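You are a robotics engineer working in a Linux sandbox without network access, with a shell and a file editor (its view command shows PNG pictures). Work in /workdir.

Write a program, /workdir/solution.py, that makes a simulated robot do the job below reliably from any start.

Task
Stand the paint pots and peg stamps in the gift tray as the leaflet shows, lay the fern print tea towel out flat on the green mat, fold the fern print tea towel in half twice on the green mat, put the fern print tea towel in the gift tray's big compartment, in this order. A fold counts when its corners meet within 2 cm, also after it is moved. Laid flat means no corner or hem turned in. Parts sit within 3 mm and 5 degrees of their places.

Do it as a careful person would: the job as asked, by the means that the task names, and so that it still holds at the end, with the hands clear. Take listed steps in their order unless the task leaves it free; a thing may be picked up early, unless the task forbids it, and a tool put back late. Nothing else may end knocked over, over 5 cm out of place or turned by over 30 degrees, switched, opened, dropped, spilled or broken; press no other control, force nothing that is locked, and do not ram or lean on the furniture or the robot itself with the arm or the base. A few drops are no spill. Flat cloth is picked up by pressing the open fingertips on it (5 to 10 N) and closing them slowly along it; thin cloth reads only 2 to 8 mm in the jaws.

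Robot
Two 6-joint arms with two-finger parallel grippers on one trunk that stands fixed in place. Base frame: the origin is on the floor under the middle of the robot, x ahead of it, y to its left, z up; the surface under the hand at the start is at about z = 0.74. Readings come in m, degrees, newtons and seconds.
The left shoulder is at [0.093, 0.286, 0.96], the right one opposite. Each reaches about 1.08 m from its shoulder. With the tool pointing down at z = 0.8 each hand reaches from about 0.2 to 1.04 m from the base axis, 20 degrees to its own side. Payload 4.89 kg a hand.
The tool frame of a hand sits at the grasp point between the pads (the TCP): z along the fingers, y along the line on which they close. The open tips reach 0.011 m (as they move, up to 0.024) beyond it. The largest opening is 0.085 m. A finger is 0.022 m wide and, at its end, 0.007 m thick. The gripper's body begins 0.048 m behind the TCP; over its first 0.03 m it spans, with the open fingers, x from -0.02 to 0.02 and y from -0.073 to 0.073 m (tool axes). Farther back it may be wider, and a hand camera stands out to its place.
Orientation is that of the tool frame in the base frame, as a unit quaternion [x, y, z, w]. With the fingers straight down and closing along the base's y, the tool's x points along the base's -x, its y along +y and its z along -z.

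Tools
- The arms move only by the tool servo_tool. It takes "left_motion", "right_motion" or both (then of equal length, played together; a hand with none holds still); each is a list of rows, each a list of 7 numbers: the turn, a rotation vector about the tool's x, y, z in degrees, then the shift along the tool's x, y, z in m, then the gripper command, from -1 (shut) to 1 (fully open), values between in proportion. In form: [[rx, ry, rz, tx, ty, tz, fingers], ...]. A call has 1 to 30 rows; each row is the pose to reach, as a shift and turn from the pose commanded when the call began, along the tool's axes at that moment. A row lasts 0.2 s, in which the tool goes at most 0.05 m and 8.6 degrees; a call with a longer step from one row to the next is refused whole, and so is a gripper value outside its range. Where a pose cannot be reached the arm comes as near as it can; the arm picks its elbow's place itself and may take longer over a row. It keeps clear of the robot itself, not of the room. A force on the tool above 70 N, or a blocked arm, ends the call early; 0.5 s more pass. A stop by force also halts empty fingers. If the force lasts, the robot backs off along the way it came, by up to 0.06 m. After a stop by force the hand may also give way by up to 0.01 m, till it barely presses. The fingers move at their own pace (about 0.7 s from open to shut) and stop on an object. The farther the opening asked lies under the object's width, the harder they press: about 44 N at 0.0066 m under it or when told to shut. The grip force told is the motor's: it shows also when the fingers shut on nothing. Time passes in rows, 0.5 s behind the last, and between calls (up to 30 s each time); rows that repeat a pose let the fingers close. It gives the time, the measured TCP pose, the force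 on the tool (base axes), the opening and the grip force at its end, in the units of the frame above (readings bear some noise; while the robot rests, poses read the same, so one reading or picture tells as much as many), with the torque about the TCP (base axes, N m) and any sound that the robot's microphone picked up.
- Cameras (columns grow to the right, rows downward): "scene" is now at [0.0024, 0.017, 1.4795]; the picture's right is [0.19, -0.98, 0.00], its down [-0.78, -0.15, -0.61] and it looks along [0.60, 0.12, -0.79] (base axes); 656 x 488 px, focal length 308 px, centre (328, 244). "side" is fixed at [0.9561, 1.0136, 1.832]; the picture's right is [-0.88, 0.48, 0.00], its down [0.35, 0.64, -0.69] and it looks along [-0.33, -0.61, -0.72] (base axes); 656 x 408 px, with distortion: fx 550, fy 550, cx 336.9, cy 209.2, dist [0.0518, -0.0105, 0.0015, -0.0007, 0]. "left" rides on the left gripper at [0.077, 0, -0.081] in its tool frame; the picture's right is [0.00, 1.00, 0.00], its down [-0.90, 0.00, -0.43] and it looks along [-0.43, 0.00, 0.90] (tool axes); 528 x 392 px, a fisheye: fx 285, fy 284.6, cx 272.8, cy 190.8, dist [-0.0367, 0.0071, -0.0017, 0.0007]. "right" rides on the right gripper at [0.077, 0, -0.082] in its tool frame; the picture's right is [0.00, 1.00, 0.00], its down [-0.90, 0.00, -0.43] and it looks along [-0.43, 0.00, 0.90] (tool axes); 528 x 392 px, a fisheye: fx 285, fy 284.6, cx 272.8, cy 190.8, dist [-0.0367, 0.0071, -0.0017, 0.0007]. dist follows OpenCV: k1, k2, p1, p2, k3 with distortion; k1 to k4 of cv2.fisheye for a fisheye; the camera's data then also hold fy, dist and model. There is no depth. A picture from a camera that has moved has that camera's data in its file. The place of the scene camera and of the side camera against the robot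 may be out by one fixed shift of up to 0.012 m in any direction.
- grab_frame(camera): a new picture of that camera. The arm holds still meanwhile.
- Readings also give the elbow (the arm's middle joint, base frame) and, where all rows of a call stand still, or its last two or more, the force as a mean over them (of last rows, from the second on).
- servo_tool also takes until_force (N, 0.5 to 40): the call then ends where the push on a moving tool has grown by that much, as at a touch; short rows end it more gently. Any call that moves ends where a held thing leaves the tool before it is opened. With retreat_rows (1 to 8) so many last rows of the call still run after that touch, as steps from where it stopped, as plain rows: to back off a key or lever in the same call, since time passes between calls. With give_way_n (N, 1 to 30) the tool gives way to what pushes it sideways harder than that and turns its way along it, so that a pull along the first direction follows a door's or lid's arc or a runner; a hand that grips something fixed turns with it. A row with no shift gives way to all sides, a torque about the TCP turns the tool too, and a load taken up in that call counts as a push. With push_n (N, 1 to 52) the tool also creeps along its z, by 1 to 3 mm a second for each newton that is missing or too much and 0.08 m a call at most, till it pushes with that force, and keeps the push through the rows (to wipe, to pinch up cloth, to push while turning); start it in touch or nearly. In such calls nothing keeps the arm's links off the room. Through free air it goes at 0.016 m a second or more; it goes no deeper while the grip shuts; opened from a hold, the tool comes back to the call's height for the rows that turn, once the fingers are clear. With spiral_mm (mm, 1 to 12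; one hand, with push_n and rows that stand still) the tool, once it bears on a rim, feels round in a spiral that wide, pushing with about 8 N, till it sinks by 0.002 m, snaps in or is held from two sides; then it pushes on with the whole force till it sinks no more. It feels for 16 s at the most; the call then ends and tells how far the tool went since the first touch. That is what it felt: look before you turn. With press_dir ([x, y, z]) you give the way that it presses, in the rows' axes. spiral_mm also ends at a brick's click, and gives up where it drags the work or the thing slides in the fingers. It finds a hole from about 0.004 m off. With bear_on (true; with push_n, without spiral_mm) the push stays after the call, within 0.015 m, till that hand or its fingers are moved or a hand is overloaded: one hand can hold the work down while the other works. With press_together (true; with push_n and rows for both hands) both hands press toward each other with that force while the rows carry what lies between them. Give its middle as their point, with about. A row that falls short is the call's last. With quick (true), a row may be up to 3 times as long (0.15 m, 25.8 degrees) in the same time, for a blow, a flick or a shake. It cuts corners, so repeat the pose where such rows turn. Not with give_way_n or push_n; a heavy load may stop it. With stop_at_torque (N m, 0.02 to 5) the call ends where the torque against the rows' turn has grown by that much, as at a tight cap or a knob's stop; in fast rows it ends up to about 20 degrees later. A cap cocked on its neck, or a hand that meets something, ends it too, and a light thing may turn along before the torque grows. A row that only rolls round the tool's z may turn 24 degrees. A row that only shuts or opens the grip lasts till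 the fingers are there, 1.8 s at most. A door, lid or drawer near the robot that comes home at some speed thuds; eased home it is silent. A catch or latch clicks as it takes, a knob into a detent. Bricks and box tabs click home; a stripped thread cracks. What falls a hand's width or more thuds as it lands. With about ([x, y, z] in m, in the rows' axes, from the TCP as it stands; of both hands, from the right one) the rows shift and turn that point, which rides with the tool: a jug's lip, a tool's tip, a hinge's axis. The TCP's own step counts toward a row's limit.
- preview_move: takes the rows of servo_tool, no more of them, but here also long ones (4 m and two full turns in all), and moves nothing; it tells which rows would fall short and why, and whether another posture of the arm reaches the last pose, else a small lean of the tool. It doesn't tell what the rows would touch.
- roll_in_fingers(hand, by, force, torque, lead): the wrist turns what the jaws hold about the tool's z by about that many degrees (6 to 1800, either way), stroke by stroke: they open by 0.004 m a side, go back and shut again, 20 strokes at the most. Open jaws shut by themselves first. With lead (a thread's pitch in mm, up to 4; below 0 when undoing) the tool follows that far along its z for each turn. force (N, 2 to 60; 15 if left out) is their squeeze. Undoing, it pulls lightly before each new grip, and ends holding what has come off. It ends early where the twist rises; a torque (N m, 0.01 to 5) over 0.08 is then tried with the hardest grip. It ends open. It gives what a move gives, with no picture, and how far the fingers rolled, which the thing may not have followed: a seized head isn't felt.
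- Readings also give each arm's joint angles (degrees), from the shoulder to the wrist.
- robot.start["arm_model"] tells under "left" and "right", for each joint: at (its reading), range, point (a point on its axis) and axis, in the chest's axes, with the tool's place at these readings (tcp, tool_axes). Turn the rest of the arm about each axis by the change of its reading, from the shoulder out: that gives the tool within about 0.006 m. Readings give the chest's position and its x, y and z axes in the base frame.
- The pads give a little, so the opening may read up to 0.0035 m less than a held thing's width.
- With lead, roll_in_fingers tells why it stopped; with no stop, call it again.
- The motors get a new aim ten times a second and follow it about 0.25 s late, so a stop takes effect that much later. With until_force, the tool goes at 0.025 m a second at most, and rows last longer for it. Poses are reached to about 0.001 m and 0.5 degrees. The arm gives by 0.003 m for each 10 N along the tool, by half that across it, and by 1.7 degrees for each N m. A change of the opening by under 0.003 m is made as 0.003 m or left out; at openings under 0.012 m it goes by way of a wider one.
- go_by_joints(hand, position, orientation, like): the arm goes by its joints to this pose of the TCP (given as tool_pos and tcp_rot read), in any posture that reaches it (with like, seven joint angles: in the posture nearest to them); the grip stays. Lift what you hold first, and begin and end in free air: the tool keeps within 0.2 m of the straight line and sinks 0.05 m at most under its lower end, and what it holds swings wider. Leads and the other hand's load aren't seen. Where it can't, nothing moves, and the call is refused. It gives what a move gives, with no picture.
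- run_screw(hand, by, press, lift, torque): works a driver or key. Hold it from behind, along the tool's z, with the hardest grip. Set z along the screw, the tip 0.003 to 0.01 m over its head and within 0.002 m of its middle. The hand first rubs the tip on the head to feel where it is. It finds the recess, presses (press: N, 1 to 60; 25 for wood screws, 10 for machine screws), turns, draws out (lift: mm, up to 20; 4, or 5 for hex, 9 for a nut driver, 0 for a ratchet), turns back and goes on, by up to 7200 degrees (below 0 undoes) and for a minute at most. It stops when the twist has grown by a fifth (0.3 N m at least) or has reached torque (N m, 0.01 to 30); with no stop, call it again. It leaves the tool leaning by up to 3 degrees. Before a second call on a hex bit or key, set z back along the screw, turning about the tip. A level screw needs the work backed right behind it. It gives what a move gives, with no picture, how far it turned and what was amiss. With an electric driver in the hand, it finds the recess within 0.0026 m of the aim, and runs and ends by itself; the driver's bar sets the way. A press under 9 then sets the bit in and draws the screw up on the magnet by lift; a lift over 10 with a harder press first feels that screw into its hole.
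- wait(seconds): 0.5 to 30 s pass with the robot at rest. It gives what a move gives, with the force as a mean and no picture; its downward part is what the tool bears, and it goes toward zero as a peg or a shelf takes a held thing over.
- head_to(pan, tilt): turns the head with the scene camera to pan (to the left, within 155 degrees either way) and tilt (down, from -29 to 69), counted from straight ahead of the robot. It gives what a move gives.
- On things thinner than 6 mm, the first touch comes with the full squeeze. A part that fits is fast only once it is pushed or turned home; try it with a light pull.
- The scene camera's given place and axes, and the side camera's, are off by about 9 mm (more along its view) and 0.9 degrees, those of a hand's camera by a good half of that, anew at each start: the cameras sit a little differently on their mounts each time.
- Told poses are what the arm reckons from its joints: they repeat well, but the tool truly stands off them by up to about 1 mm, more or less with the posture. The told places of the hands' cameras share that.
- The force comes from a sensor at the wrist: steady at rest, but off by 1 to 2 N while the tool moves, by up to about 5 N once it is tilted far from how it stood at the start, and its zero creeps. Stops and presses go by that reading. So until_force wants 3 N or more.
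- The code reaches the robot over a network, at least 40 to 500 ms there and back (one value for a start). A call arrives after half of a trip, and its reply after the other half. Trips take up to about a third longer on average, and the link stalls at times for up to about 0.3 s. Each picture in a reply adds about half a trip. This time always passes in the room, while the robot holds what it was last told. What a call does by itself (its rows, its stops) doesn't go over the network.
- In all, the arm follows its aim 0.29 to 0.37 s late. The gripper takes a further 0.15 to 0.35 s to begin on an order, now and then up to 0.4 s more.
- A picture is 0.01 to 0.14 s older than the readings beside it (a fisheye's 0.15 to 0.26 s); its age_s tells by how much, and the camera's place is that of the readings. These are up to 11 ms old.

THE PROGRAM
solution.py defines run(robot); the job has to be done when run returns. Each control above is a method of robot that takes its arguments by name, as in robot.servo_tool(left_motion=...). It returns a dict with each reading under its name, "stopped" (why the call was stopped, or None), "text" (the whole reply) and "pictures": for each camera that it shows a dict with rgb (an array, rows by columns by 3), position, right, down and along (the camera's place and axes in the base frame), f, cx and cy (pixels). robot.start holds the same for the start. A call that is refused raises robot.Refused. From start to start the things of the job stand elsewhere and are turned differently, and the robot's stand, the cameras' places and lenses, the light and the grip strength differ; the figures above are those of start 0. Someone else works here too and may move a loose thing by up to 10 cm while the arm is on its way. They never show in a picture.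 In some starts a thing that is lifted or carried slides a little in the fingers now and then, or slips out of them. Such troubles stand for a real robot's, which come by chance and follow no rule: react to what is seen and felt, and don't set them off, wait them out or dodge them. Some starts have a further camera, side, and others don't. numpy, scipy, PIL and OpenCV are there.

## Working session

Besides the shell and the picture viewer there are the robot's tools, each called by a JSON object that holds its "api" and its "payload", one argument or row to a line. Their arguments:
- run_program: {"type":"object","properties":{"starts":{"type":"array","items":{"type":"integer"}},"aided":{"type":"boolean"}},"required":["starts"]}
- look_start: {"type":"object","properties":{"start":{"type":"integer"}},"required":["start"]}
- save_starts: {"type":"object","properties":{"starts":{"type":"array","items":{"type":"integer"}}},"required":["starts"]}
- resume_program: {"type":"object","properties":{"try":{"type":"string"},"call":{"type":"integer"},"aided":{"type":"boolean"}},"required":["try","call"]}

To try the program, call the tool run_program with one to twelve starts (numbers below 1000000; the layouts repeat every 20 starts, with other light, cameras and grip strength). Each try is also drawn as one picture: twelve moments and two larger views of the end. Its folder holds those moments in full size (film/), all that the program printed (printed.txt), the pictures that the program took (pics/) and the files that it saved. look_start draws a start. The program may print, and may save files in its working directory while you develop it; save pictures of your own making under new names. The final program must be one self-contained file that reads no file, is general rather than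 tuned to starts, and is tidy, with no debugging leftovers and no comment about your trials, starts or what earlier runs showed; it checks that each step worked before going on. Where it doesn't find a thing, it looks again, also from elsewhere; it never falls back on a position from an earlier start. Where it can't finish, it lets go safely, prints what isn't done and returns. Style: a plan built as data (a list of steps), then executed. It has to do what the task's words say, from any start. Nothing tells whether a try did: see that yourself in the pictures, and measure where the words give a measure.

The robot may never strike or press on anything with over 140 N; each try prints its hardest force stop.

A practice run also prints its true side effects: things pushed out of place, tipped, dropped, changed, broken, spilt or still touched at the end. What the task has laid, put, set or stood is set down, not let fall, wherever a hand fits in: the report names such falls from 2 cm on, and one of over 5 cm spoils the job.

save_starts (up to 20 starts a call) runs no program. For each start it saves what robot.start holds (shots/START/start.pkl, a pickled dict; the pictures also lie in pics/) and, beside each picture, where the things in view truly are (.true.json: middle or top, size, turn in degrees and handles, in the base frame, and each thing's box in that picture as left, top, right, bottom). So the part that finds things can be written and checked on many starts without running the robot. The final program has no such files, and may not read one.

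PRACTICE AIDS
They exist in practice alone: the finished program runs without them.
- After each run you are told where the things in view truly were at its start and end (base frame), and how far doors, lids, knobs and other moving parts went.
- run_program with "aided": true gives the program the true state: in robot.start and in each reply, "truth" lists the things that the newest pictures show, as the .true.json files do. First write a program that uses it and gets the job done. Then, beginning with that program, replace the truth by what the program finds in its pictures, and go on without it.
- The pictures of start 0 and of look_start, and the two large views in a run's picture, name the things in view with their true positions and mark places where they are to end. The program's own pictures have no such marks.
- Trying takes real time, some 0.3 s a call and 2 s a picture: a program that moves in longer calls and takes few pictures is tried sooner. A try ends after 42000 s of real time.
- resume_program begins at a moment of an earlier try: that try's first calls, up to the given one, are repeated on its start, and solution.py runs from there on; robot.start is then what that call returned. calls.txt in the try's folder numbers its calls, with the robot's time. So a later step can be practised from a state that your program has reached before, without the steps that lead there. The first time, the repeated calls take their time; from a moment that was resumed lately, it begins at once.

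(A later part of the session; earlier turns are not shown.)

```bash
cd /workdir && cat src/g_bench.py src/h_pack.py src/z_dev.py exp/parts1.py
```

```text
# ---------------------------------------------------------------- getting one's bearings

SIDE = {"left": 1, "right": -1}
OTHER = {"left": "right", "right": "left"}
CRUISE = TABLE + 0.15  # a height of the TCP that clears everything on the table


class Bench:
    """The robot at its table, and what it knows of the things on it."""

    def __init__(self, robot):
        self.rig = Rig(robot)
        self.mat = self.tray = None
        self.loose = {}
        self.packed = []

    def get_bearings(self):
        """Finds the mat, calibrates the hand cameras on its edges and finds the tray."""
        rig, views, mat = self.rig, {h: [] for h in HANDS}, None
        for ahead, aside in ((0.6, 0.33), (0.75, 0.22), (0.5, 0.22)):
            rig.move(rest=1, **{h: ([ahead, SIDE[h] * aside, 1.1], tool(0, -15), WIDE) for h in HANDS})
            for hand in HANDS:
                views[hand].append(rig.picture(hand))
            mat = sight_mat(views["left"] + views["right"])
            if mat is not None and mat.half.min() > 0.16:
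                break
        if mat is None:
            raise Trouble("the green mat isn't to be seen")
        for back, aside, height, yaw, pitch in ((0.06, 0.2, 0.24, 0, -15), (0.1, 0.22, 0.17, 80, -10), (0.1, 0.22, 0.17, -80, -10)):
            rig.move(rest=1, **{h: (at(mat.point([-back, SIDE[h] * aside]), TABLE + height), tool(SIDE[h] * yaw, pitch))
                                for h in HANDS})
            for hand in HANDS:
                views[hand].append(rig.picture(hand))
        for hand in HANDS:
            rig.balance[hand] = white_balance(views[hand], mat)
            for picture in views[hand]:
                picture.balance = rig.balance[hand]
        self.mat, rig.mount, misfit = calibrate(views, mat)
        if misfit > 1.0:
            raise Trouble("the hand cameras don't agree on the mat's edges")
        self.tray = sight_tray(views["left"], self.mat.point([0, 0.4]))

    def parking(self, hand):
        return at(self.mat.point([-0.1, SIDE[hand] * 0.42]), TABLE + 0.24), tool(0, -10)

    def park(self, hand):
        place = self.rig.aim[hand][0]
        if distance(place, self.parking(hand)[0]) > 0.01 and self.rig.go(hand, (at(place, max(place[2], CRUISE)),), self.parking(hand)):
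            self.rig.go(hand, self.parking(hand))

    def make_way(self, hand, spot):
        """Parks the other hand if it is near where this one is going."""
        if SIDE[hand] * (spot[1] - self.rig.aim[OTHER[hand]][0][1]) < 0.4:
            self.park(OTHER[hand])

    def travel(self, hand, place, axes, opening=None):
        """Takes a hand up, across and down to a pose."""
        self.make_way(hand, place)
        start, legs = self.rig.aim[hand][0], []
        if distance(start[:2], place[:2]) > 0.04:
            legs += [(at(start, CRUISE),)] * int(start[2] < CRUISE - 0.002)
            legs += [(at(place, CRUISE), axes, opening)] * int(place[2] < CRUISE - 0.002)
        return self.rig.go(hand, *legs, (place, axes, opening), rest=1)

    def look(self, hand, spot, height=0.26, yaw=0.0):
        """A picture from above a spot on the table, or from as near to it as the hand gets."""
        axes = tool(yaw, -12)
        place = at(np.asarray(spot, float) + 0.05 * direction(yaw), TABLE + height)
        for _ in range(12):
            if self.rig.room(hand, place, axes) > 4:
                break
            place = place + at(0.03 * unit(self.parking(hand)[0][:2] - place[:2]), 0.0)
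        self.travel(hand, place, axes, WIDE)
        return self.rig.picture(hand)

    def let_go(self):
        """Sets down whatever the hands hold, opens them and lifts them clear."""
        rig = self.rig
        for hand in HANDS:
            if rig.width(hand) > rig.opening[hand] + 0.001 and rig.opening[hand] < 0.04:
                rig.go(hand, (at(rig.aim[hand][0], TABLE + 0.03),), step=0.005, until_force=5)
            if rig.opening[hand] < 0.05:
                rig.grip(hand, 0.052)
            rig.rise(hand, CRUISE)


# ---------------------------------------------------------------- standing the parts in the tray

BITE = 0.02  # how far the fingertips reach down a standing part
LEANS = (-50.0, 40.0)  # the tool's pitch before and after it turns a part over by a right angle
SKIM = 0.012  # how far a carried part clears what is under it
SWEEP = (("right", (0.02, -0.4), (0.04, -0.27)), ("right", (0.04, -0.1), (0.02, 0.04)),
         ("left", (0.04, 0.12), (0.02, 0.26)), ("left", (0.04, 0.4), (0.02, 0.54)),
         ("right", (-0.1, -0.5), (0.1, -0.52)), ("right", (-0.1, -0.2), (0.12, -0.18)))


def cheapest_path(chart, cost, start, goal):
    """The cheapest way over a chart, as a smooth line of closely spaced points."""
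    cells = np.arange(cost.size).reshape(cost.shape)
    pairs = [(cells[:, :-1], cells[:, 1:], 1.0), (cells[:-1], cells[1:], 1.0),
             (cells[:-1, :-1], cells[1:, 1:], 1.414), (cells[:-1, 1:], cells[1:, :-1], 1.414)]
    first, second = (np.concatenate([pair[k].ravel() for pair in pairs]) for k in (0, 1))
    lengths = np.concatenate([np.full(pair[0].size, pair[2]) for pair in pairs])
    graph = coo_matrix((lengths * (cost.flat[first] + cost.flat[second]), (first, second)), (cost.size,) * 2)
    following = csgraph.dijkstra(graph, False, chart.lookup(cells, goal), return_predecessors=True)[1]
    path = [chart.lookup(cells, start)]
    while following[path[-1]] >= 0:
        path.append(following[path[-1]])
    points = np.r_[[start] * 6, chart.points.reshape(-1, 2)[path[1:-1]], [goal] * 6]
    return ndimage.gaussian_filter1d(points, 1.3, axis=0, mode="nearest")


class Packer:
    """Gets the parts upright, hands them from the right hand to the left by way of the mat, and seats them."""

    def __init__(self, bench):
        self.bench, self.rig = bench, bench.rig
        self.chart = self.covered = self.relay = None

    def levels(self, spot):
        """The (height, depth in a hole) that a part may rest at, at a spot; none off the table."""
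        mat, tray = self.bench.mat, self.bench.tray
        ahead, aside = mat.local(spot)
        if not -0.23 < ahead < 0.26 or abs(aside) > 0.7:
            return []
        if (np.abs(tray.local(spot)) < tray.half).all():
            on_insert = tray.local(spot)[1] > 0.03
            return [(INSERT_TOP, 0.0), (TRAY_FLOOR, INSERT_TOP - TRAY_FLOOR)] if on_insert else [(TRAY_FLOOR, 0.0)]
        return [(TABLE, 0.0)] + [(TABLE + BOARD, 0.0)] * int(aside < 0.01 - mat.half[1])

    def notice(self, pictures):
        """Notes the loose parts that the pictures show, and gives their names."""
        bench, seen = self.bench, []
        for name in PARTS:
            if name not in bench.packed:
                taken = [bench.loose[n].centre[:2] for n in seen] + [bench.tray.hole(n) for n in bench.packed]
                part = sight_part(name, pictures, lambda spot: self.levels(spot) * all(distance(spot, t) > 0.024 for t in taken),
                                  bench.loose.get(name))
                if part is not None:
                    bench.loose[name] = part
                    seen.append(name)
        return seen

    def search(self, name):
        """Looks the table over, beginning where the part was last known."""
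        bench = self.bench
        last = bench.loose.pop(name, None)
        sweep = list(SWEEP)
        if last is not None:
            sweep.sort(key=lambda view: distance(bench.mat.point(np.mean(view[1:], axis=0)), last.centre[:2]))
        for hand, *spots in sweep:
            if name in self.notice([bench.look(hand, bench.mat.point(spot)) for spot in spots]):
                return
        raise Trouble(f"the {name} isn't to be seen")

    def find_tray(self):
        bench, pictures = self.bench, []
        for spot in ((0.0, 0.42), (0.06, 0.52), (-0.08, 0.36)):
            pictures.append(bench.look("left", bench.mat.point(spot), 0.34))
            bench.tray = sight_tray(pictures, bench.mat.point([0, 0.4]))
            if bench.tray is not None:
                return
        raise Trouble("the tray isn't to be seen")

    def obstacles(self, but):
        """(middle, radius) of the other parts."""
        bench = self.bench
        circles = [(p.centre[:2], p.radius + 0.009 * p.lying) for n, p in bench.loose.items() if n != but]
        return circles + [(bench.tray.hole(n), PARTS[n][0][0]) for n in bench.packed if n != but]

    def finger_room(self, name, spot, yaw):
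        """The least gap between the other parts and the fingers, opened round this part."""
        inner = PARTS[name][0][0] + 0.009
        gaps = [0.012]
        for middle, radius in self.obstacles(name):
            along, across = np.abs((middle - spot) @ turn("z", yaw)[:2, :2])
            gaps.append(np.hypot(max(along - 0.011, 0), max(across - inner - 0.013, inner - across, 0)) - radius)
        return min(gaps)

    def best_yaw(self, hand, name, spots, yaws):
        """The yaw with most room for fingers and arm at all the spots, or None where the hand can't get there."""
        def merit(yaw):
            room = min(self.rig.room(hand, at(s, z), tool(yaw)) for s in spots for z in (TABLE + 0.03, CRUISE))
            return min(self.finger_room(name, s, yaw) for s in spots) - 2e-5 * abs(yaw) - (room < 4)

        yaw = max(yaws, key=merit)
        return yaw if merit(yaw) > -0.5 else None

    def grasp_yaw(self, hand, part):
        if part.lying:
            yaws = [y for y in (wrap(heading(part.axis)), wrap(heading(-part.axis))) if abs(y) < 120]
        else:
            yaws = range(-90, 91, 10)
        return self.best_yaw(hand, part.name, [part.centre[:2]], yaws)

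    def hover(self, hand, name):
        """Brings the hand over the part and measures it from there; None if it isn't as it was."""
        bench, rig = self.bench, self.rig
        for _ in range(4):
            known = bench.loose[name]
            yaw = self.grasp_yaw(hand, known)
            if yaw is None:
                return None
            bench.travel(hand, at(known.centre, known.centre[2] + known.rise + 0.055), tool(yaw), 2 * known.radius + 0.018)
            picture = rig.picture(hand)
            if name not in self.notice([picture]):
                self.search(name)
                return None
            part = bench.loose[name]
            if part.lying != known.lying:
                return None
            turned = abs(wrap(heading(part.axis) - yaw, 180)) if part.lying else 0
            if distance(part.centre, known.centre) < 0.014 and turned < 15 and (
                    self.finger_room(name, part.centre[:2], yaw) > 0.002 or self.grasp_yaw(hand, part) == yaw):
                return top_end(part, picture), yaw
        return None

    def take(self, hand, part, place, axes):
        """Comes in along the fingers, grips the part and checks that it is held."""
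        rig = self.rig
        back = np.clip((rig.aim[hand][0][2] - place[2]) / -axes[2, 2], 0.04, 0.08)
        if rig.go(hand, (place - back * axes[:, 2], axes), (place,), step=0.02, rest=1):
            raise Trouble(f"the way to the {part.name} is blocked")
        rig.grip(hand, 2 * part.radius - 0.006)
        if abs(rig.width(hand) - 2 * part.radius + 0.001) > 0.0035:
            raise Trouble(f"the fingers missed the {part.name}")

    def heights(self, name):
        """Per cell of the chart, how high a carried part has to be to clear what is there."""
        bench, points = self.bench, self.chart.points
        heights = np.where(bench.mat.local(points)[..., 1] < 0.04 - bench.mat.half[1], BOARD, 0.0)
        heights[(np.abs(bench.tray.local(points)) < bench.tray.half + 0.04).all(-1)] = TRAY_RIM - TABLE
        for middle, radius in self.obstacles(name):
            heights[np.linalg.norm(points - middle, axis=-1) < radius + 0.036] = BOARD + POT[1]
        heights[ndimage.distance_transform_edt(~self.covered) * self.chart.cell < 0.03] = 0.075
        return heights

    def carry(self, hand, part, goal, axes, foot):
        """Carries the part low round what is in the way; foot is the TCP's height with the part on the table."""
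        rig, (start, start_axes) = self.rig, self.rig.aim[hand]
        heights = self.heights(part.name)
        brink = np.maximum(np.abs(self.bench.mat.local(self.chart.points)[..., 0]) - 0.13, 0)
        path = cheapest_path(self.chart, 1 + 100 * heights + 1500 * brink ** 2, start[:2], goal)
        levels = ndimage.maximum_filter1d(self.chart.lookup(heights, path), 5)
        steps = np.r_[0, np.cumsum(np.linalg.norm(np.diff(path, axis=0), axis=1))]
        levels = (levels - 1.2 * np.abs(steps[:, None] - steps)).max(1) + foot + SKIM
        picks = np.searchsorted(steps, np.linspace(0, steps[-1], 2 + int(steps[-1] / 0.025))[1:-1]).tolist() + [-1]
        poses = [(at(path[k], levels[k]), between(start_axes, axes, (n + 1) / len(picks))) for n, k in enumerate(picks)]
        self.bench.make_way(hand, goal)
        self.still_held(hand, part, rig.go(hand, (at(start, max(levels[0], start[2] + SKIM)),), *poses, rest=1))

    def still_held(self, hand, part, stopped):
        """Checks the hold after a move, and notes where to look for the part."""
        self.bench.loose[part.name] = Part(part.name, at(self.rig.pose(hand)[0], TABLE + part.height / 2))
        if stopped or self.rig.width(hand) < 2 * part.radius - 0.003:
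            raise Trouble(f"the {part.name} didn't get there")

    def lower(self, hand, z, force=4.0):
        """Lowers the hand gently till what it holds touches, at most to z; tells whether it touched."""
        return bool(self.rig.go(hand, (at(self.rig.aim[hand][0], z),), step=0.0025, until_force=force))

    def release(self, hand, part):
        rig = self.rig
        rig.grip(hand, 2 * part.radius + 0.016)
        place, axes = rig.aim[hand]
        rig.go(hand, (place - 0.05 * axes[:, 2],), step=0.025)

    def survey(self, name):
        """Maps what the towel covers, and keeps a bare spot on the mat where the hands pass parts on."""
        bench = self.bench
        chart = self.chart = Chart(bench.mat.centre, np.array([0.25, 0.75]), 0.008)
        local = bench.mat.local(chart.points)
        on_mat = (np.abs(local) < bench.mat.half - 0.01).all(-1)
        picture = bench.look("left", bench.mat.point([0.05, 0.04]), 0.34)
        seen = chart.view(picture, picture.clear.astype(np.float32), TABLE) > 0.99
        covered = on_mat & seen & ~is_mat(chart.view(picture, smooth(picture, 1.5), TABLE))
        self.covered = closed(largest(opened(covered, 1)), 3)
        room = ndimage.distance_transform_edt(~self.covered & (seen | ~on_mat)) * chart.cell
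        for middle, radius in self.obstacles(name):
            room = np.minimum(room, np.linalg.norm(chart.points - middle, axis=-1) - radius)
        if self.relay is not None and chart.lookup(room, self.relay) > 0.07:
            return
        merit = np.minimum(room, 0.11) - 0.15 * np.linalg.norm(local - [-0.08, 0.12], axis=-1)
        merit[(np.abs(local) > bench.mat.half - [0.08, 0.11]).any(-1)] = -1
        for index in np.argsort(-merit.ravel())[:1000:5]:
            self.relay = chart.points.reshape(-1, 2)[index]
            if all(self.rig.room(h, at(self.relay, CRUISE), tool()) > 12 for h in HANDS):
                return
        raise Trouble("there is no free spot on the mat")

    def righting_yaw(self):
        """The way a part has to lie at the relay spot for the left hand to turn it over."""
        def merit(yaw):
            poses = [(at(self.relay, z), tool(yaw, pitch)) for pitch in LEANS for z in (TABLE + 0.03, TABLE + 0.1)]
            return min([22] + [self.rig.room("left", place - 0.06 * axes[:, 2], axes) for place, axes in poses]) - 0.1 * yaw

        return max((0, 15, 30, 45, 60), key=merit)

    def pick_up(self, hand, part, yaw):
        """Takes a part from above; gives the TCP's height with the part's underside on the table."""
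        foot = TABLE + tip_reach(2 * part.radius) + (0.0115 if part.lying else part.height - BITE)
        yaw += wrap(heading(part.axis) - yaw, 180) * part.lying
        self.take(hand, part, at(part.centre, foot + part.centre[2] - part.rise - TABLE), tool(yaw))
        return foot

    def pass_on(self, hand, part, yaw):
        """Moves a part to the relay spot; a lying one is laid ready to be turned over."""
        foot = self.pick_up(hand, part, yaw)
        yaw = self.righting_yaw() if part.lying else yaw
        self.carry(hand, part, self.relay, tool(yaw), foot)
        self.lower(hand, foot - 0.006)
        self.release(hand, part)
        self.bench.loose[part.name] = Part(part.name, at(self.relay, TABLE + part.rise), at(direction(yaw), 0.0) if part.lying else UP)

    def turn_over(self, part):
        """Takes a part aslant and turns it by a right angle: a lying one upright, an upturned one on its side."""
        rig, yaw = self.rig, self.righting_yaw()
        yaw += wrap(heading(part.axis) - yaw, 180) * part.lying
        first, last = (tool(yaw, pitch) for pitch in LEANS[::-1 if part.axis[:2] @ direction(yaw) < -0.5 else 1])
        turning = last @ first.T
        toward_hand = -unit(at(first[:, 2], 0.0))
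        offset = 0.011 * toward_hand + 0.008 * UP if part.lying else 0.008 * toward_hand + 0.011 * UP
        after = Part(part.name, at(part.centre, TABLE), turning @ part.axis)
        place = after.centre + after.rise * UP + turning @ offset
        rig.go("left", (part.centre + offset - 0.075 * first[:, 2] + 0.02 * UP, first))
        self.take("left", part, part.centre + offset, first)
        stopped = rig.go("left", (part.centre + offset + 0.022 * UP,), (place + 0.016 * UP, last), rest=1)
        self.still_held("left", part, stopped)
        self.lower("left", place[2] - 0.006)
        self.release("left", part)
        rig.rise("left", TABLE + 0.11)
        self.bench.loose[part.name] = after.shifted([0, 0, after.rise, 0])

    def sight_hole(self, part, yaw, foot):
        """Carries the part to just beside its hole, and measures the hole from there."""
        bench, rig, name = self.bench, self.rig, part.name
        for _ in range(4):
            self.carry("left", part, bench.tray.hole(name) + 0.038 * direction(yaw), tool(yaw), foot)
            tray, shares = fit_tray(bench.tray, rig.picture("left"), [n for n in HOLES if n not in bench.packed])
            if shares.get(name, 0) > 0.35 and np.median(list(shares.values())) > 0.2:
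                moved, bench.tray = distance(tray.hole(name), bench.tray.hole(name)), tray
                if moved < 0.008:
                    return tray.hole(name)
            else:
                self.still_held("left", part, bench.travel("left", at(bench.tray.centre + [0.08, 0], TABLE + 0.24), tool()))
                bench.tray = sight_tray([rig.picture("left")], bench.tray.centre) or bench.tray
        raise Trouble(f"the {name}'s hole isn't to be seen")

    def insert(self, part, yaw):
        """Takes a standing part with the left hand and seats it in its hole; tells whether it sits there."""
        bench, rig, name = self.bench, self.rig, part.name
        foot = self.pick_up("left", part, yaw)
        yaw = self.best_yaw("left", name, [bench.tray.hole(name)], [yaw] + list(range(-90, 91, 15))) or 0
        hole = self.sight_hole(part, yaw, foot)
        seat = foot + TRAY_FLOOR - TABLE
        stopped = rig.go("left", (at(hole, rig.aim["left"][0][2]),), (at(hole, seat + 0.026),), step=0.02, rest=1)
        self.still_held("left", part, stopped)
        self.lower("left", seat - 0.005)
        if rig.pose("left")[0][2] > seat + 0.006:
            rig.go("left", (None,), rest=2, push_n=10, spiral_mm=4)
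        self.release("left", part)
        bench.loose[name] = self.seated(name)
        rig.go("left", (at(hole + 0.015 * direction(yaw), TRAY_FLOOR + part.height + 0.06),), rest=1)
        return self.is_seated(name, rig.picture("left"))

    def seated(self, name):
        return Part(name, at(self.bench.tray.hole(name), TRAY_FLOOR + PARTS[name][0][1] / 2), UP, INSERT_TOP - TRAY_FLOOR)

    def is_seated(self, name, picture):
        part, share = fit_edges(self.seated(name), [picture])
        score, area = cover(part, picture, colour_votes(picture, name))
        return share > 0.45 and score > 0.1 * area and distance(part.centre, self.seated(name).centre) < 0.003

    def advance(self, name):
        """Does the next thing that the part needs; tells whether it is in its hole now."""
        bench = self.bench
        if name not in bench.loose:
            self.search(name)
        known = bench.loose[name]
        hand = "left" if bench.mat.local(known.centre)[1] > -0.1 and self.grasp_yaw("left", known) is not None else "right"
        sight = self.hover(hand, name)
        if sight is None:
            return False
        part, yaw = sight
        upright = part.axis[2] > 0.5
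        if upright and part.sunk and distance(part.centre[:2], bench.tray.hole(name)) < 0.004:
            return True
        if hand == "left" and upright and not (np.abs(bench.tray.local(part.centre)) < bench.tray.half).all():
            return self.insert(part, yaw)
        askew = part.lying and abs(wrap(heading(part.axis) - self.righting_yaw(), 180)) > 15
        if hand == "left" and distance(part.centre[:2], self.relay) < 0.03 and not askew:
            self.turn_over(part)
        else:
            self.pass_on(hand, part, yaw)
        return False

    def pack(self, name):
        """Stands one part in its hole."""
        bench = self.bench
        if bench.tray is None:
            self.find_tray()
        self.survey(name)
        for _ in range(20):
            try:
                if self.advance(name):
                    bench.packed.append(name)
                    del bench.loose[name]
                    return
            except Trouble as trouble:
                print(f"{trouble}; looking again")
                bench.let_go()
                self.survey(name)
                self.search(name)
        raise Trouble(f"the {name} isn't in its hole")


# ======== development hooks
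import json as _json, time as _time, pickle as _pickle
np.set_printoptions(precision=1, suppress=True, linewidth=200)
_log = open('log.txt', 'w')
TRUTH = {}
_state = dict(n=0, calls=0, t0=_time.time())
def log(*a):
    print(f"[{_state.get('t', 0):6.1f} c{_state['calls']}]", *a, file=_log, flush=True)
class Spy:
    def __init__(self, robot):
        self._r = robot; self.start = robot.start; self.Refused = robot.Refused; self.note(robot.start)
    def note(self, rep):
        tr = rep.get('truth') or []
        for t in (tr['things'] if isinstance(tr, dict) else tr): TRUTH[t['name']] = t
        if 't' in rep: _state['t'] = rep['t']
    def __getattr__(self, name):
        f = getattr(self._r, name)
        def call(**k):
            rep = f(**k); _state['calls'] += 1; self.note(rep); self.last = rep
            if rep.get('stopped') or 'spiral_mm' in k or 'ound' in rep.get('text', ''):
                hands = [h for h in HANDS if h + '_motion' in k]
                log('   stop:', str(rep.get('stopped')).split('; the commanded')[0].replace('the force on the tool changed by as much as was asked', 'touch')[:300], [l for l in rep['text'].split('\n') if 'ound' in l or 'spiral' in l or 'felt' in l][:2] if not rep.get('stopped') else '',
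                    *[(np.round(rep[h + '_tool_pos'], 4).tolist(), rep[h + '_wrist_force'], rep[h + '_grip_width']) for h in hands])
            return rep
        return call
_picture = Rig.picture
def _spy_picture(self, hand):
    p = _picture(self, hand); d = self.robot.last['pictures'][hand]
    _state['n'] += 1; name = f"p{_state['n']:03d}_{hand}"; p.name = name
    cv2.imwrite(name + '.png', p.rgb[..., ::-1])
    j = {k: (v.tolist() if hasattr(v, 'tolist') else v) for k, v in d.items() if k != 'rgb'}
    j.update(tcp=self.pose(hand)[0].tolist(), tcp_axes=self.pose(hand)[1].tolist(), width=self.width(hand), mount=self.mount[hand].tolist(), balance=self.balance[hand].tolist(), truth=TRUTH)
    _json.dump(j, open(name + '.json', 'w')); log('   pic', name)
    return p
Rig.picture = _spy_picture
def true_of(name):
    for n, t in TRUTH.items():
        if n.split()[0] == name.split()[0] and n.split()[-1] == name.split()[-1]: return t
def show(v):
    if isinstance(v, Part):
        t = true_of(v.name); e = f" err {(v.centre - t['centre']) * 1000} tilt {t['tilt']}" if t else ''
        return f"<{v.name} {'L%d' % heading(v.axis) if v.lying else 'S' if v.axis[2] > 0 else 'UPSIDE'} {np.round(v.centre * 1000)}{e}>"
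    if isinstance(v, Picture): return getattr(v, 'name', 'pic')
    if isinstance(v, np.ndarray): return str(v * 1000) if v.ndim == 1 and v.size < 7 else f'arr{v.shape}'
    if isinstance(v, (list, tuple)): return '(' + ', '.join(show(x) for x in v[:8]) + ')'
    if isinstance(v, float): return f'{v:.4g}'
    return str(v)[:100] if isinstance(v, (str, int, bool, np.bool_, type(None), dict)) else type(v).__name__
def trace(cls, *names):
    for n in names:
        def wrapper(self, *a, _f=getattr(cls, n), _n=n, **k):
            log(_n, show(a))
            try: r = _f(self, *a, **k)
            except Trouble as e: log(_n, 'TROUBLE', e); raise
            if r is not None: log('  ', _n, '->', show(r))
            return r
        setattr(cls, n, wrapper)
trace(Packer, 'search', 'hover', 'pass_on', 'turn_over', 'insert', 'sight_hole', 'is_seated', 'survey')
def run(robot):
    bench = Bench(Spy(robot)); packer = Packer(bench)
    bench.get_bearings(); log('mounts', *[show(m) for m in bench.rig.mount.values()])
    for name in HOLES:
        try: packer.pack(name)
        except Trouble as e: print('FAILED', e); bench.let_go()
    for h in HANDS: bench.park(h)
    print('packed', len(bench.packed), 't', _state['t'], 'real', round(_time.time() - _state['t0']))
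```

```bash
cd /workdir && cat src/e_parts.py src/f_tray.py && cat dev/lib.py dev/common.py dev/mont.py
```

```text
# ---------------------------------------------------------------- finding the pots and stamps

POT = (0.0177, 0.0448)  # radius and height
STAMP = (0.0146, 0.0438)
BOARD = 0.009  # thickness of the board that the parts stand on
SEAM = 0.0115  # from a pot's middle to the seam of its lid

# size, hue, hue range and least saturation; black has no hue
PARTS = {
    "teal pot": (POT, 175, 14, 0.38), "yellow pot": (POT, 43, 9, 0.6), "pink pot": (POT, 339, 13, 0.4),
    "blue pot": (POT, 229, 18, 0.3), "green stamp": (STAMP, 103, 18, 0.33), "red stamp": (STAMP, 5, 9, 0.52),
    "black stamp": (STAMP, None, None, None)}
RING = np.array([direction(a) for a in range(0, 360, 10)])


class Part:
    """A pot or stamp as a cylinder; axis points from its foot to its top, and sunk is how much a hole hides."""

    def __init__(self, name, centre, axis=UP, sunk=0.0):
        self.name, self.centre, self.axis, self.sunk = name, np.array(centre, float), unit(axis), sunk
        self.radius, self.height = PARTS[name][0]
        self.lying = abs(self.axis[2]) < 0.5
        self.rise = self.radius if self.lying else self.height / 2

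    def shifted(self, change):
        """The part after a shift (x, y, z) and a turn on the table (radians)."""
        return Part(self.name, self.centre + change[:3], turn("z", np.degrees(change[3])) @ self.axis, self.sunk)

    def spokes(self):
        side = unit(np.cross(self.axis, UP if self.lying else [1.0, 0.0, 0.0]))
        return RING[:, :1] * side + RING[:, 1:] * np.cross(self.axis, side)

    def outline(self, picture):
        """The silhouette as a convex polygon of pixels."""
        rim = self.centre + self.radius * self.spokes()
        lift = self.axis * self.height / 2
        return cv2.convexHull(picture.project(np.r_[rim + lift, rim - lift + self.sunk * self.axis]).astype(np.float32))[:, 0]

    def contour(self, picture):
        """Points of the surface that lie on the silhouette, with their outward normals."""
        spokes, to_camera = self.spokes(), picture.place - self.centre
        facing = spokes @ to_camera > self.radius
        points, normals = [], []
        for end in (1,) if self.sunk else (-1, 1):
            keep = facing != (end * self.axis @ to_camera > self.height / 2)
            rim = self.centre + end * self.axis * self.height / 2 + self.radius * spokes[keep]
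            normal = np.cross(np.cross(self.axis, spokes[keep]), rim - picture.place)
            normal *= np.sign((normal * (rim - self.centre)).sum(1) + 1e-12)[:, None]
            points.append(rim)
            normals.append(normal / np.linalg.norm(normal, axis=1, keepdims=True))
        across = to_camera - self.axis * (self.axis @ to_camera)
        cosine = self.radius / max(np.linalg.norm(across), 1e-9)
        for side in (-1, 1) if cosine < 0.7 else ():
            spoke = cosine * unit(across) + side * np.sqrt(1 - cosine ** 2) * np.cross(self.axis, unit(across))
            steps = np.linspace(1.3 * self.sunk - 0.42 * self.height, 0.42 * self.height, 10)
            points.append(self.centre + self.radius * spoke + steps[:, None] * self.axis)
            normals.append(np.tile(spoke, (10, 1)))
        return np.concatenate(points), np.concatenate(normals)


def colour_votes(picture, name):
    """Per pixel: 1 for the part's colour, about 0 for a like colour, a label or what is hidden, less for the rest."""
    hue, saturation, value = np.moveaxis(cv2.cvtColor(smooth(picture) / 255, cv2.COLOR_RGB2HSV), -1, 0)
    _, middle, spread, least = PARTS[name]
    if middle is None:
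        span = picture.focal[0] / (picture.place[2] - TABLE - 0.04)
        around = cv2.morphologyEx(value, cv2.MORPH_CLOSE, np.ones((int(0.04 * span) | 1,) * 2))
        dots = value > 0.04 + 1.4 * cv2.morphologyEx(value, cv2.MORPH_OPEN, disc(0.0035 * span))
        face = cv2.dilate(opened(closed(dots, 0.006 * span), 0.005 * span).astype(np.uint8), disc(0.004 * span)) > 0
        grey = saturation * (value + 0.1) < 0.085 + 0.15 * closed(dots, 0.003 * span)
        own, dark = face & grey, grey * (value < 0.42) * (1 - value / (around + 0.001))
        akin = value < np.minimum(0.25, 0.8 * around)
    else:
        dark = np.zeros_like(value)
        own = (np.abs(wrap(hue - middle)) < spread) & (saturation > least) & (value > 0.07)
        akin = (np.abs(wrap(hue - middle)) < spread + 16) & (saturation > 0.7 * least) & (np.abs(hue - 35) > 17)
        if name == "yellow pot":  # its lid may glare till it is no deeper in colour than the wood, but brighter
            own |= (np.abs(hue - 45) < 7) & (saturation > 0.38) & (value > 1.25 * np.median(value[picture.clear]) + 0.1)
            akin = (np.abs(hue - 38) < 10) & (saturation > least)
    pale = (saturation < 0.2) | (saturation < 0.36) & (np.abs(hue - 40) < 35)
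    return np.select([~picture.clear, own, dark > 0.5, dark > 0.3, akin, pale], [0.0, 1.0, 0.8, 0.6, 0.25, -0.2], -0.7).astype(np.float32)


def cover(part, picture, votes):
    """The sum of the votes inside the part's silhouette, and the silhouette's area."""
    outline = part.outline(picture)
    low = np.maximum(np.floor(outline.min(0)), 0).astype(int)
    patch = votes[low[1]:max(int(outline[:, 1].max()) + 2, 0), low[0]:max(int(outline[:, 0].max()) + 2, 0)]
    if not patch.size:
        return 0.0, 1.0
    inside = cv2.fillConvexPoly(np.zeros(patch.shape, np.uint8), np.round((outline - low) * 16).astype(np.int32), 1, shift=4)
    return float(patch[inside > 0].sum()), cv2.contourArea(outline)


def climb(part, pictures, votes):
    """The nearby pose whose silhouettes take in most of the part's colour."""
    def total(candidate):
        return sum(cover(candidate, p, v)[0] for p, v in zip(pictures, votes))

    best = total(part)
    moves = np.diag([1.0, 1.0, 0.0, 60.0])[[0, 1, 3] if part.lying else [0, 1]]
    for step in (0.006, 0.003, 0.0012):
        for _ in range(6):
            score, candidate = max(((total(c), c) for c in (part.shifted(m * step) for m in np.r_[moves, -moves])),
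                                   key=lambda pair: pair[0])
            if score <= best:
                break
            best, part = score, candidate
    return part


def fit_edges(part, pictures, free_height=False):
    """The part fitted to the colour edges round its silhouettes, and the share of the contour that has an edge."""
    free = np.array([True, True, free_height, part.lying])
    images = [smooth(p, 0.6) for p in pictures]
    share = 0.0
    for reach in (5, 3, 2):
        rows, gaps, count = [], [], 0
        for picture, image in zip(pictures, images):
            points, normals = part.contour(picture)
            pixels = picture.project(points)
            ways = picture.project(points + 0.0001 * normals) - pixels
            scale = np.linalg.norm(ways, axis=1) / 0.0001
            ways /= np.linalg.norm(ways, axis=1, keepdims=True)
            steps = np.arange(-reach - 1, reach + 1.01, 0.5)
            samples = pixels[:, None] + steps[:, None] * ways[:, None]
            seen = picture.sample(picture.clear.astype(np.float32), samples).min(1) > 0.99
            profiles = picture.sample(image, samples)
            slopes = np.linalg.norm((profiles[:, 4:] - profiles[:, :-4]) / (profiles.mean(1, keepdims=True) + 12), axis=2)
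            best, row = slopes.argmax(1), np.arange(len(points))
            good = seen & (best > 0) & (best < slopes.shape[1] - 1) & (slopes[row, best] > 0.1)
            near = np.abs(np.arange(slopes.shape[1]) - best[:, None]) <= 2
            weights = np.maximum(slopes - 0.6 * slopes[row, best][:, None], 0) * near + 1e-9
            gaps.append(((weights * steps[2:-2]).sum(1) / weights.sum(1))[good])
            spin = (np.cross(UP, points - part.centre) * normals).sum(1)
            rows.append((np.c_[normals, spin] * scale[:, None])[good][:, free])
            count += seen.sum()
        rows, gaps = np.concatenate(rows), np.concatenate(gaps)
        if len(gaps) < 15:
            return part, 0.0
        rows = np.c_[rows, np.ones(len(rows))]
        weights, change = np.ones(len(gaps)), np.zeros(4)
        stiffness = np.diag(np.r_[np.array([1e3, 1e3, 1e3, 1.0])[free], 30.0 if not free_height else 1e6])
        for _ in range(8):
            solution = np.linalg.solve(rows.T * weights @ rows + stiffness, rows.T * weights @ gaps)
            weights = 1 / (1 + ((gaps - rows @ solution) / (0.2 * reach)) ** 2)
        change[free] = solution[:-1]
        part, share = part.shifted(change), float((np.abs(gaps - rows @ solution) < 0.8).sum() / count)
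    return part, share


def sight_part(name, pictures, levels, known=None):
    """The part's pose from the pictures, or None; levels(spot) lists the (height, sunk) it may rest at there."""
    votes = [colour_votes(p, name) for p in pictures]
    radius, height = PARTS[name][0]
    seeds, poses = [], []
    for picture, mask in [(p, vote > level) for level in (0.9, 0.7, 0.5) for p, vote in zip(pictures, votes)]:
        count, _, stats, middles = cv2.connectedComponentsWithStats(closed(opened(mask, 1), 4).astype(np.uint8))
        for k in range(1, count):
            spot = picture.on_plane(middles[k], TABLE + 0.025)
            size = stats[k, cv2.CC_STAT_AREA] / cv2.contourArea(Part(name, at(spot, TABLE + 0.025)).outline(picture))
            if 0.08 < size < 2.5 and levels(spot) and all(distance(spot, other) > 0.012 for other in seeds):
                seeds.append(spot)
                poses += [Part(name, at(picture.on_plane(middles[k], z + share * height), z + height / 2), UP, sunk)
                          for z, sunk in levels(spot) for share in (0.5, 1.0)]
                poses += [Part(name, at(spot, levels(spot)[0][0] + radius), at(direction(a), 0.0)) for a in (0, 60, 120)]
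    poses = [climb(pose, pictures, votes) for pose in poses] + [pose for pose in poses if not pose.lying]
    poses += [pose.shifted(np.r_[way * pose.axis, 0]) for pose in poses if pose.lying for way in (-0.005, 0.005)]
    clear = [p.clear.astype(np.float32) for p in pictures]

    def filled(pose):
        seen = [cover(pose, p, c) for p, c in zip(pictures, clear)]
        if max(area / whole for area, whole in seen) < 0.7:
            return 0.0
        return sum(cover(pose, p, v)[0] for p, v in zip(pictures, votes)) / sum(area for area, _ in seen)

    best, found = 0.0, None
    for pose in poses + [known] * (known is not None):
        if filled(pose) > 0.1:
            pose, share = fit_edges(pose, pictures)
            merit = share + 0.5 * filled(pose)
            if share > 0.45 and filled(pose) > 0.15 and merit > best and levels(pose.centre[:2]):
                best, found = merit, pose
    return found


def shows_dots(part, picture):
    """Whether the end of a stamp that faces the camera is the one with the white dots."""
    end = part.axis * np.sign(part.axis @ (picture.place - part.centre))
    points = part.centre + end * part.height / 2 + np.array([0.005, 0.0075, 0.01])[:, None, None] * part.spokes()
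    white = picture.sample(smooth(picture, 0.5), picture.project(points)).min(-1) + 10
    return np.percentile(white, 92) > 1.4 * np.percentile(white, 20)


def top_end(part, picture):
    """The part with its axis toward its top: a pot's lid or a stamp's dots."""
    if part.name.endswith("stamp"):
        way = np.sign(part.axis @ (picture.place - part.centre)) * (1 if shows_dots(part, picture) else -1)
    elif part.lying:
        spokes = part.spokes()
        spokes = spokes[spokes @ unit(picture.place - part.centre) > 0.45]
        steps = np.arange(-0.018, 0.0181, 0.00025)
        points = part.centre + part.radius * spokes[:, None] + steps[:, None] * part.axis
        profile = np.median(np.log(picture.sample(smooth(picture, 0.5), picture.project(points)).max(-1) + 5), axis=0)
        dip = ndimage.grey_closing(profile, size=13) - profile
        way = max((1, -1), key=lambda end: dip[np.abs(steps - end * SEAM) < 0.0018].max())
    else:
        way = 1
    return Part(part.name, part.centre, way * part.axis, part.sunk)


# ---------------------------------------------------------------- finding the tray

INSERT_TOP = TABLE + 0.02
TRAY_FLOOR = TABLE + 0.006
TRAY_RIM = TABLE + 0.028
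TRAY_HALF = np.array([0.13, 0.16])
COMPARTMENT = np.array([0.0, -0.06])
PLAY = 0.001  # by how much a hole's radius exceeds its part's

# the leaflet's plan: each part's hole in the tray's axes, seen from above with the insert at the top
HOLES = {
    "teal pot": (-0.09, 0.124), "yellow pot": (-0.03, 0.124), "pink pot": (0.03, 0.124), "blue pot": (0.09, 0.124),
    "green stamp": (-0.06, 0.064), "red stamp": (0.0, 0.064), "black stamp": (0.06, 0.064)}


class Tray(Mat):
    """The gift tray; its own y axis points from the big compartment to the insert."""

    def __init__(self, centre, yaw):
        super().__init__(centre, yaw, TRAY_HALF, TRAY_RIM)

    def hole(self, name):
        return self.point(HOLES[name])


def sight_tray(pictures, around):
    """The tray, roughly, from the pattern of its brown insert, or None."""
    chart = Chart(around, 0.42, 0.004)
    brown, seen = 0.0, 0.0
    for picture in pictures:
        red, green, blue = np.moveaxis(chart.view(picture, smooth(picture), INSERT_TOP), -1, 0)
        clear = chart.view(picture, picture.clear.astype(np.float32), INSERT_TOP)
        brown = brown + clear * np.clip((red / (green + 1) - 1.18) / 0.14, 0, 1) * (blue < green) * (red < 1.8 * green)
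        seen = seen + clear
    brown = np.where(seen > 0.5, brown / np.maximum(seen, 0.5), 0.3).astype(np.float32)
    patch = Chart([0, 0], 0.17, chart.cell)
    best, found = 0.45, None
    for yaw in range(0, 360, 4):
        local = Tray([0, 0], yaw).local(patch.points)
        inside = (np.abs(local) < [0.125, 0.06]).all(-1)
        solid = inside.copy()
        for name, hole in HOLES.items():
            solid &= np.linalg.norm(local + [0, 0.095] - hole, axis=-1) > PARTS[name][0][0]
        plain = (np.abs(local - [0, -0.02]) < [0.133, 0.088]).all(-1) & ~solid
        pattern = (solid / solid.sum() - 0.5 * (plain & inside) / (plain & inside).sum()
                   - 0.5 * (plain & ~inside) / (plain & ~inside).sum())
        _, score, _, corner = cv2.minMaxLoc(cv2.matchTemplate(brown, pattern.astype(np.float32), cv2.TM_CCORR))
        if score > best:
            best, found = score, Tray(chart.point(corner) + 0.17 - Tray([0, 0], yaw).point([0, 0.095]), yaw)
    return found


def fit_tray(tray, picture, empty):
    """The tray fitted to the rims of the empty holes, and for each one in view the share of its rim that fits."""
    image = np.ascontiguousarray(smooth(picture, 0.6)[..., 1])
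    spokes = np.array([direction(a) for a in range(0, 360, 6)])
    clear = picture.clear.astype(np.float32)
    empty = [n for n in empty if picture.sample(clear, picture.project(at(tray.hole(n) + 0.015 * spokes, INSERT_TOP))).mean() > 0.8]
    shares = {}
    for reach in (7, 4, 2, 2):
        rows, gaps, names = [], [], []
        for name in empty:
            centre, radius = tray.hole(name), PARTS[name][0][0] + PLAY
            rim = at(centre + radius * spokes, INSERT_TOP)
            beyond = np.linalg.norm(picture.on_plane(picture.project(rim), TRAY_FLOOR) - centre, axis=1) - radius
            floor = at(centre + (radius - 0.0003) * spokes, TRAY_FLOOR + 0.0005)
            for points, keep, sign in ((rim, beyond < -0.001, -1), (floor, beyond > 0.001, -1), (rim, beyond > 0.003, 1)):
                keep = keep & (picture.sample(clear, picture.project(points)) > 0.99)
                if keep.any() and (sign < 0 or reach < 4):
                    pixels, _, rise = find_edges(picture, sign * image, points[keep], at(spokes[keep], 0.0), reach)
                    offset = picture.on_plane(pixels, points[0, 2]) - points[keep, :2]
                    good = rise > 4 + 0.06 * picture.sample(image, pixels)
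                    gaps.append((offset * spokes[keep]).sum(1)[good] * 1000)
                    rows.append(np.c_[spokes[keep], spokes[keep] @ left_of(centre - tray.centre), np.full(keep.sum(), sign * 0.001)][good] * 1000)
                    names += [name if sign < 0 else ""] * good.sum()
        if len(names) < 20:
            return tray, {}
        rows, gaps = np.concatenate(rows), np.concatenate(gaps)
        weights = np.ones(len(gaps))
        for _ in range(10):
            change = np.linalg.solve(rows.T * weights @ rows + np.diag([1e3, 1e3, 2e3, 10]), rows.T * weights @ gaps)
            weights = 1 / (1 + ((gaps - rows @ change) / (0.12 * reach)) ** 2)
        tray = Tray(tray.centre + change[:2], tray.yaw + np.degrees(change[2]))
        fits = np.abs(gaps - rows @ change) < 0.6
        shares = {name: float((fits & (np.array(names) == name)).sum() / len(spokes)) for name in empty}
    return tray, shares


import sys, json, glob, pickle, time
sys.path.insert(0,'/workdir/dev')
from PIL import Image
def load_src(names, g):
    for n in names: exec(compile(open(f'/workdir/src/{n}.py').read(), n, 'exec'), g)
import numpy as np
def raw(f):
    c=json.load(open(f.replace('.png','.json'))); c['rgb']=np.array(Image.open(f).convert('RGB')); return c
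def getpic(g,f,mount=None,bal=None):
    d=raw(f); p=g['Picture'](d,mount if mount is not None else (np.array(d['mount']) if 'mount' in d else None),bal if bal is not None else (np.array(d['balance']) if 'balance' in d else None))
    if 'tcp' in d: p.hide_gripper(np.array(d['tcp']),np.array(d['tcp_axes']),d['width'])
    return p
import pickle, json, numpy as np
def start(i): return pickle.load(open(f'/workdir/shots/{i}/start.pkl','rb'))
def truth(i):
    th={}
    for c in ['scene','left','right','side']:
        try:
            for t in json.load(open(f'/workdir/shots/{i}/pics/000_{c}.true.json'))['things']: th[t['name']]=t
        except Exception as e: pass
    return th
import cv2
def project(cam, P):
    P=np.asarray(P,float); d=P-np.asarray(cam['position'])
    x=d@np.asarray(cam['right']); y=d@np.asarray(cam['down']); z=d@np.asarray(cam['along'])
    fx=cam['f']; fy=cam.get('fy',fx); m=cam.get('model')
    if m=='fisheye':
        r=np.hypot(x,y); th=np.arctan2(r,z); k=cam['dist']; t2=th*th
        td=th*(1+t2*(k[0]+t2*(k[1]+t2*(k[2]+t2*k[3])))); s=td/np.maximum(r,1e-12)
        a,b=x*s,y*s
    else:
        a,b=x/z,y/z
        if m=='radial':
            k1,k2,p1,p2,k3=cam['dist']; r2=a*a+b*b; g=1+r2*(k1+r2*(k2+r2*k3))
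            a,b=a*g+2*p1*a*b+p2*(r2+2*a*a), b*g+p1*(r2+2*b*b)+2*p2*a*b
    return np.stack([fx*a+cam['cx'],fy*b+cam['cy']],-1)
def loadpic(f):
    from PIL import Image
    c=json.load(open(f.replace('.png','.json'))); c={k:(np.array(v) if isinstance(v,list) else v) for k,v in c.items()}; c['rgb']=np.array(Image.open(f).convert('RGB')); return c
def plane_view(cam,o,u,v,w,h):
    jj,ii=np.meshgrid(np.arange(w),np.arange(h))
    P=np.asarray(o)+jj[...,None]*np.asarray(u)+ii[...,None]*np.asarray(v)
    px=project(cam,P).astype(np.float32)
    return cv2.remap(cam['rgb'],px[...,0],px[...,1],cv2.INTER_CUBIC)
import sys
from PIL import Image, ImageDraw
out=sys.argv[1]; cols=int(sys.argv[2]); sc=float(sys.argv[3]); fs=sys.argv[4:]
ims=[Image.open(f).convert('RGB') for f in fs]
ims=[i.resize((int(i.width*sc),int(i.height*sc)),Image.LANCZOS) for i in ims]
w=max(i.width for i in ims); h=max(i.height for i in ims)
W=Image.new('RGB',(w*cols,h*((len(ims)+cols-1)//cols)))
for j,im in enumerate(ims):
    ImageDraw.Draw(im).text((3,3),fs[j].split('/')[-1],fill=(255,255,0))
    W.paste(im,(w*(j%cols),h*(j//cols)))
W.save(out)
```

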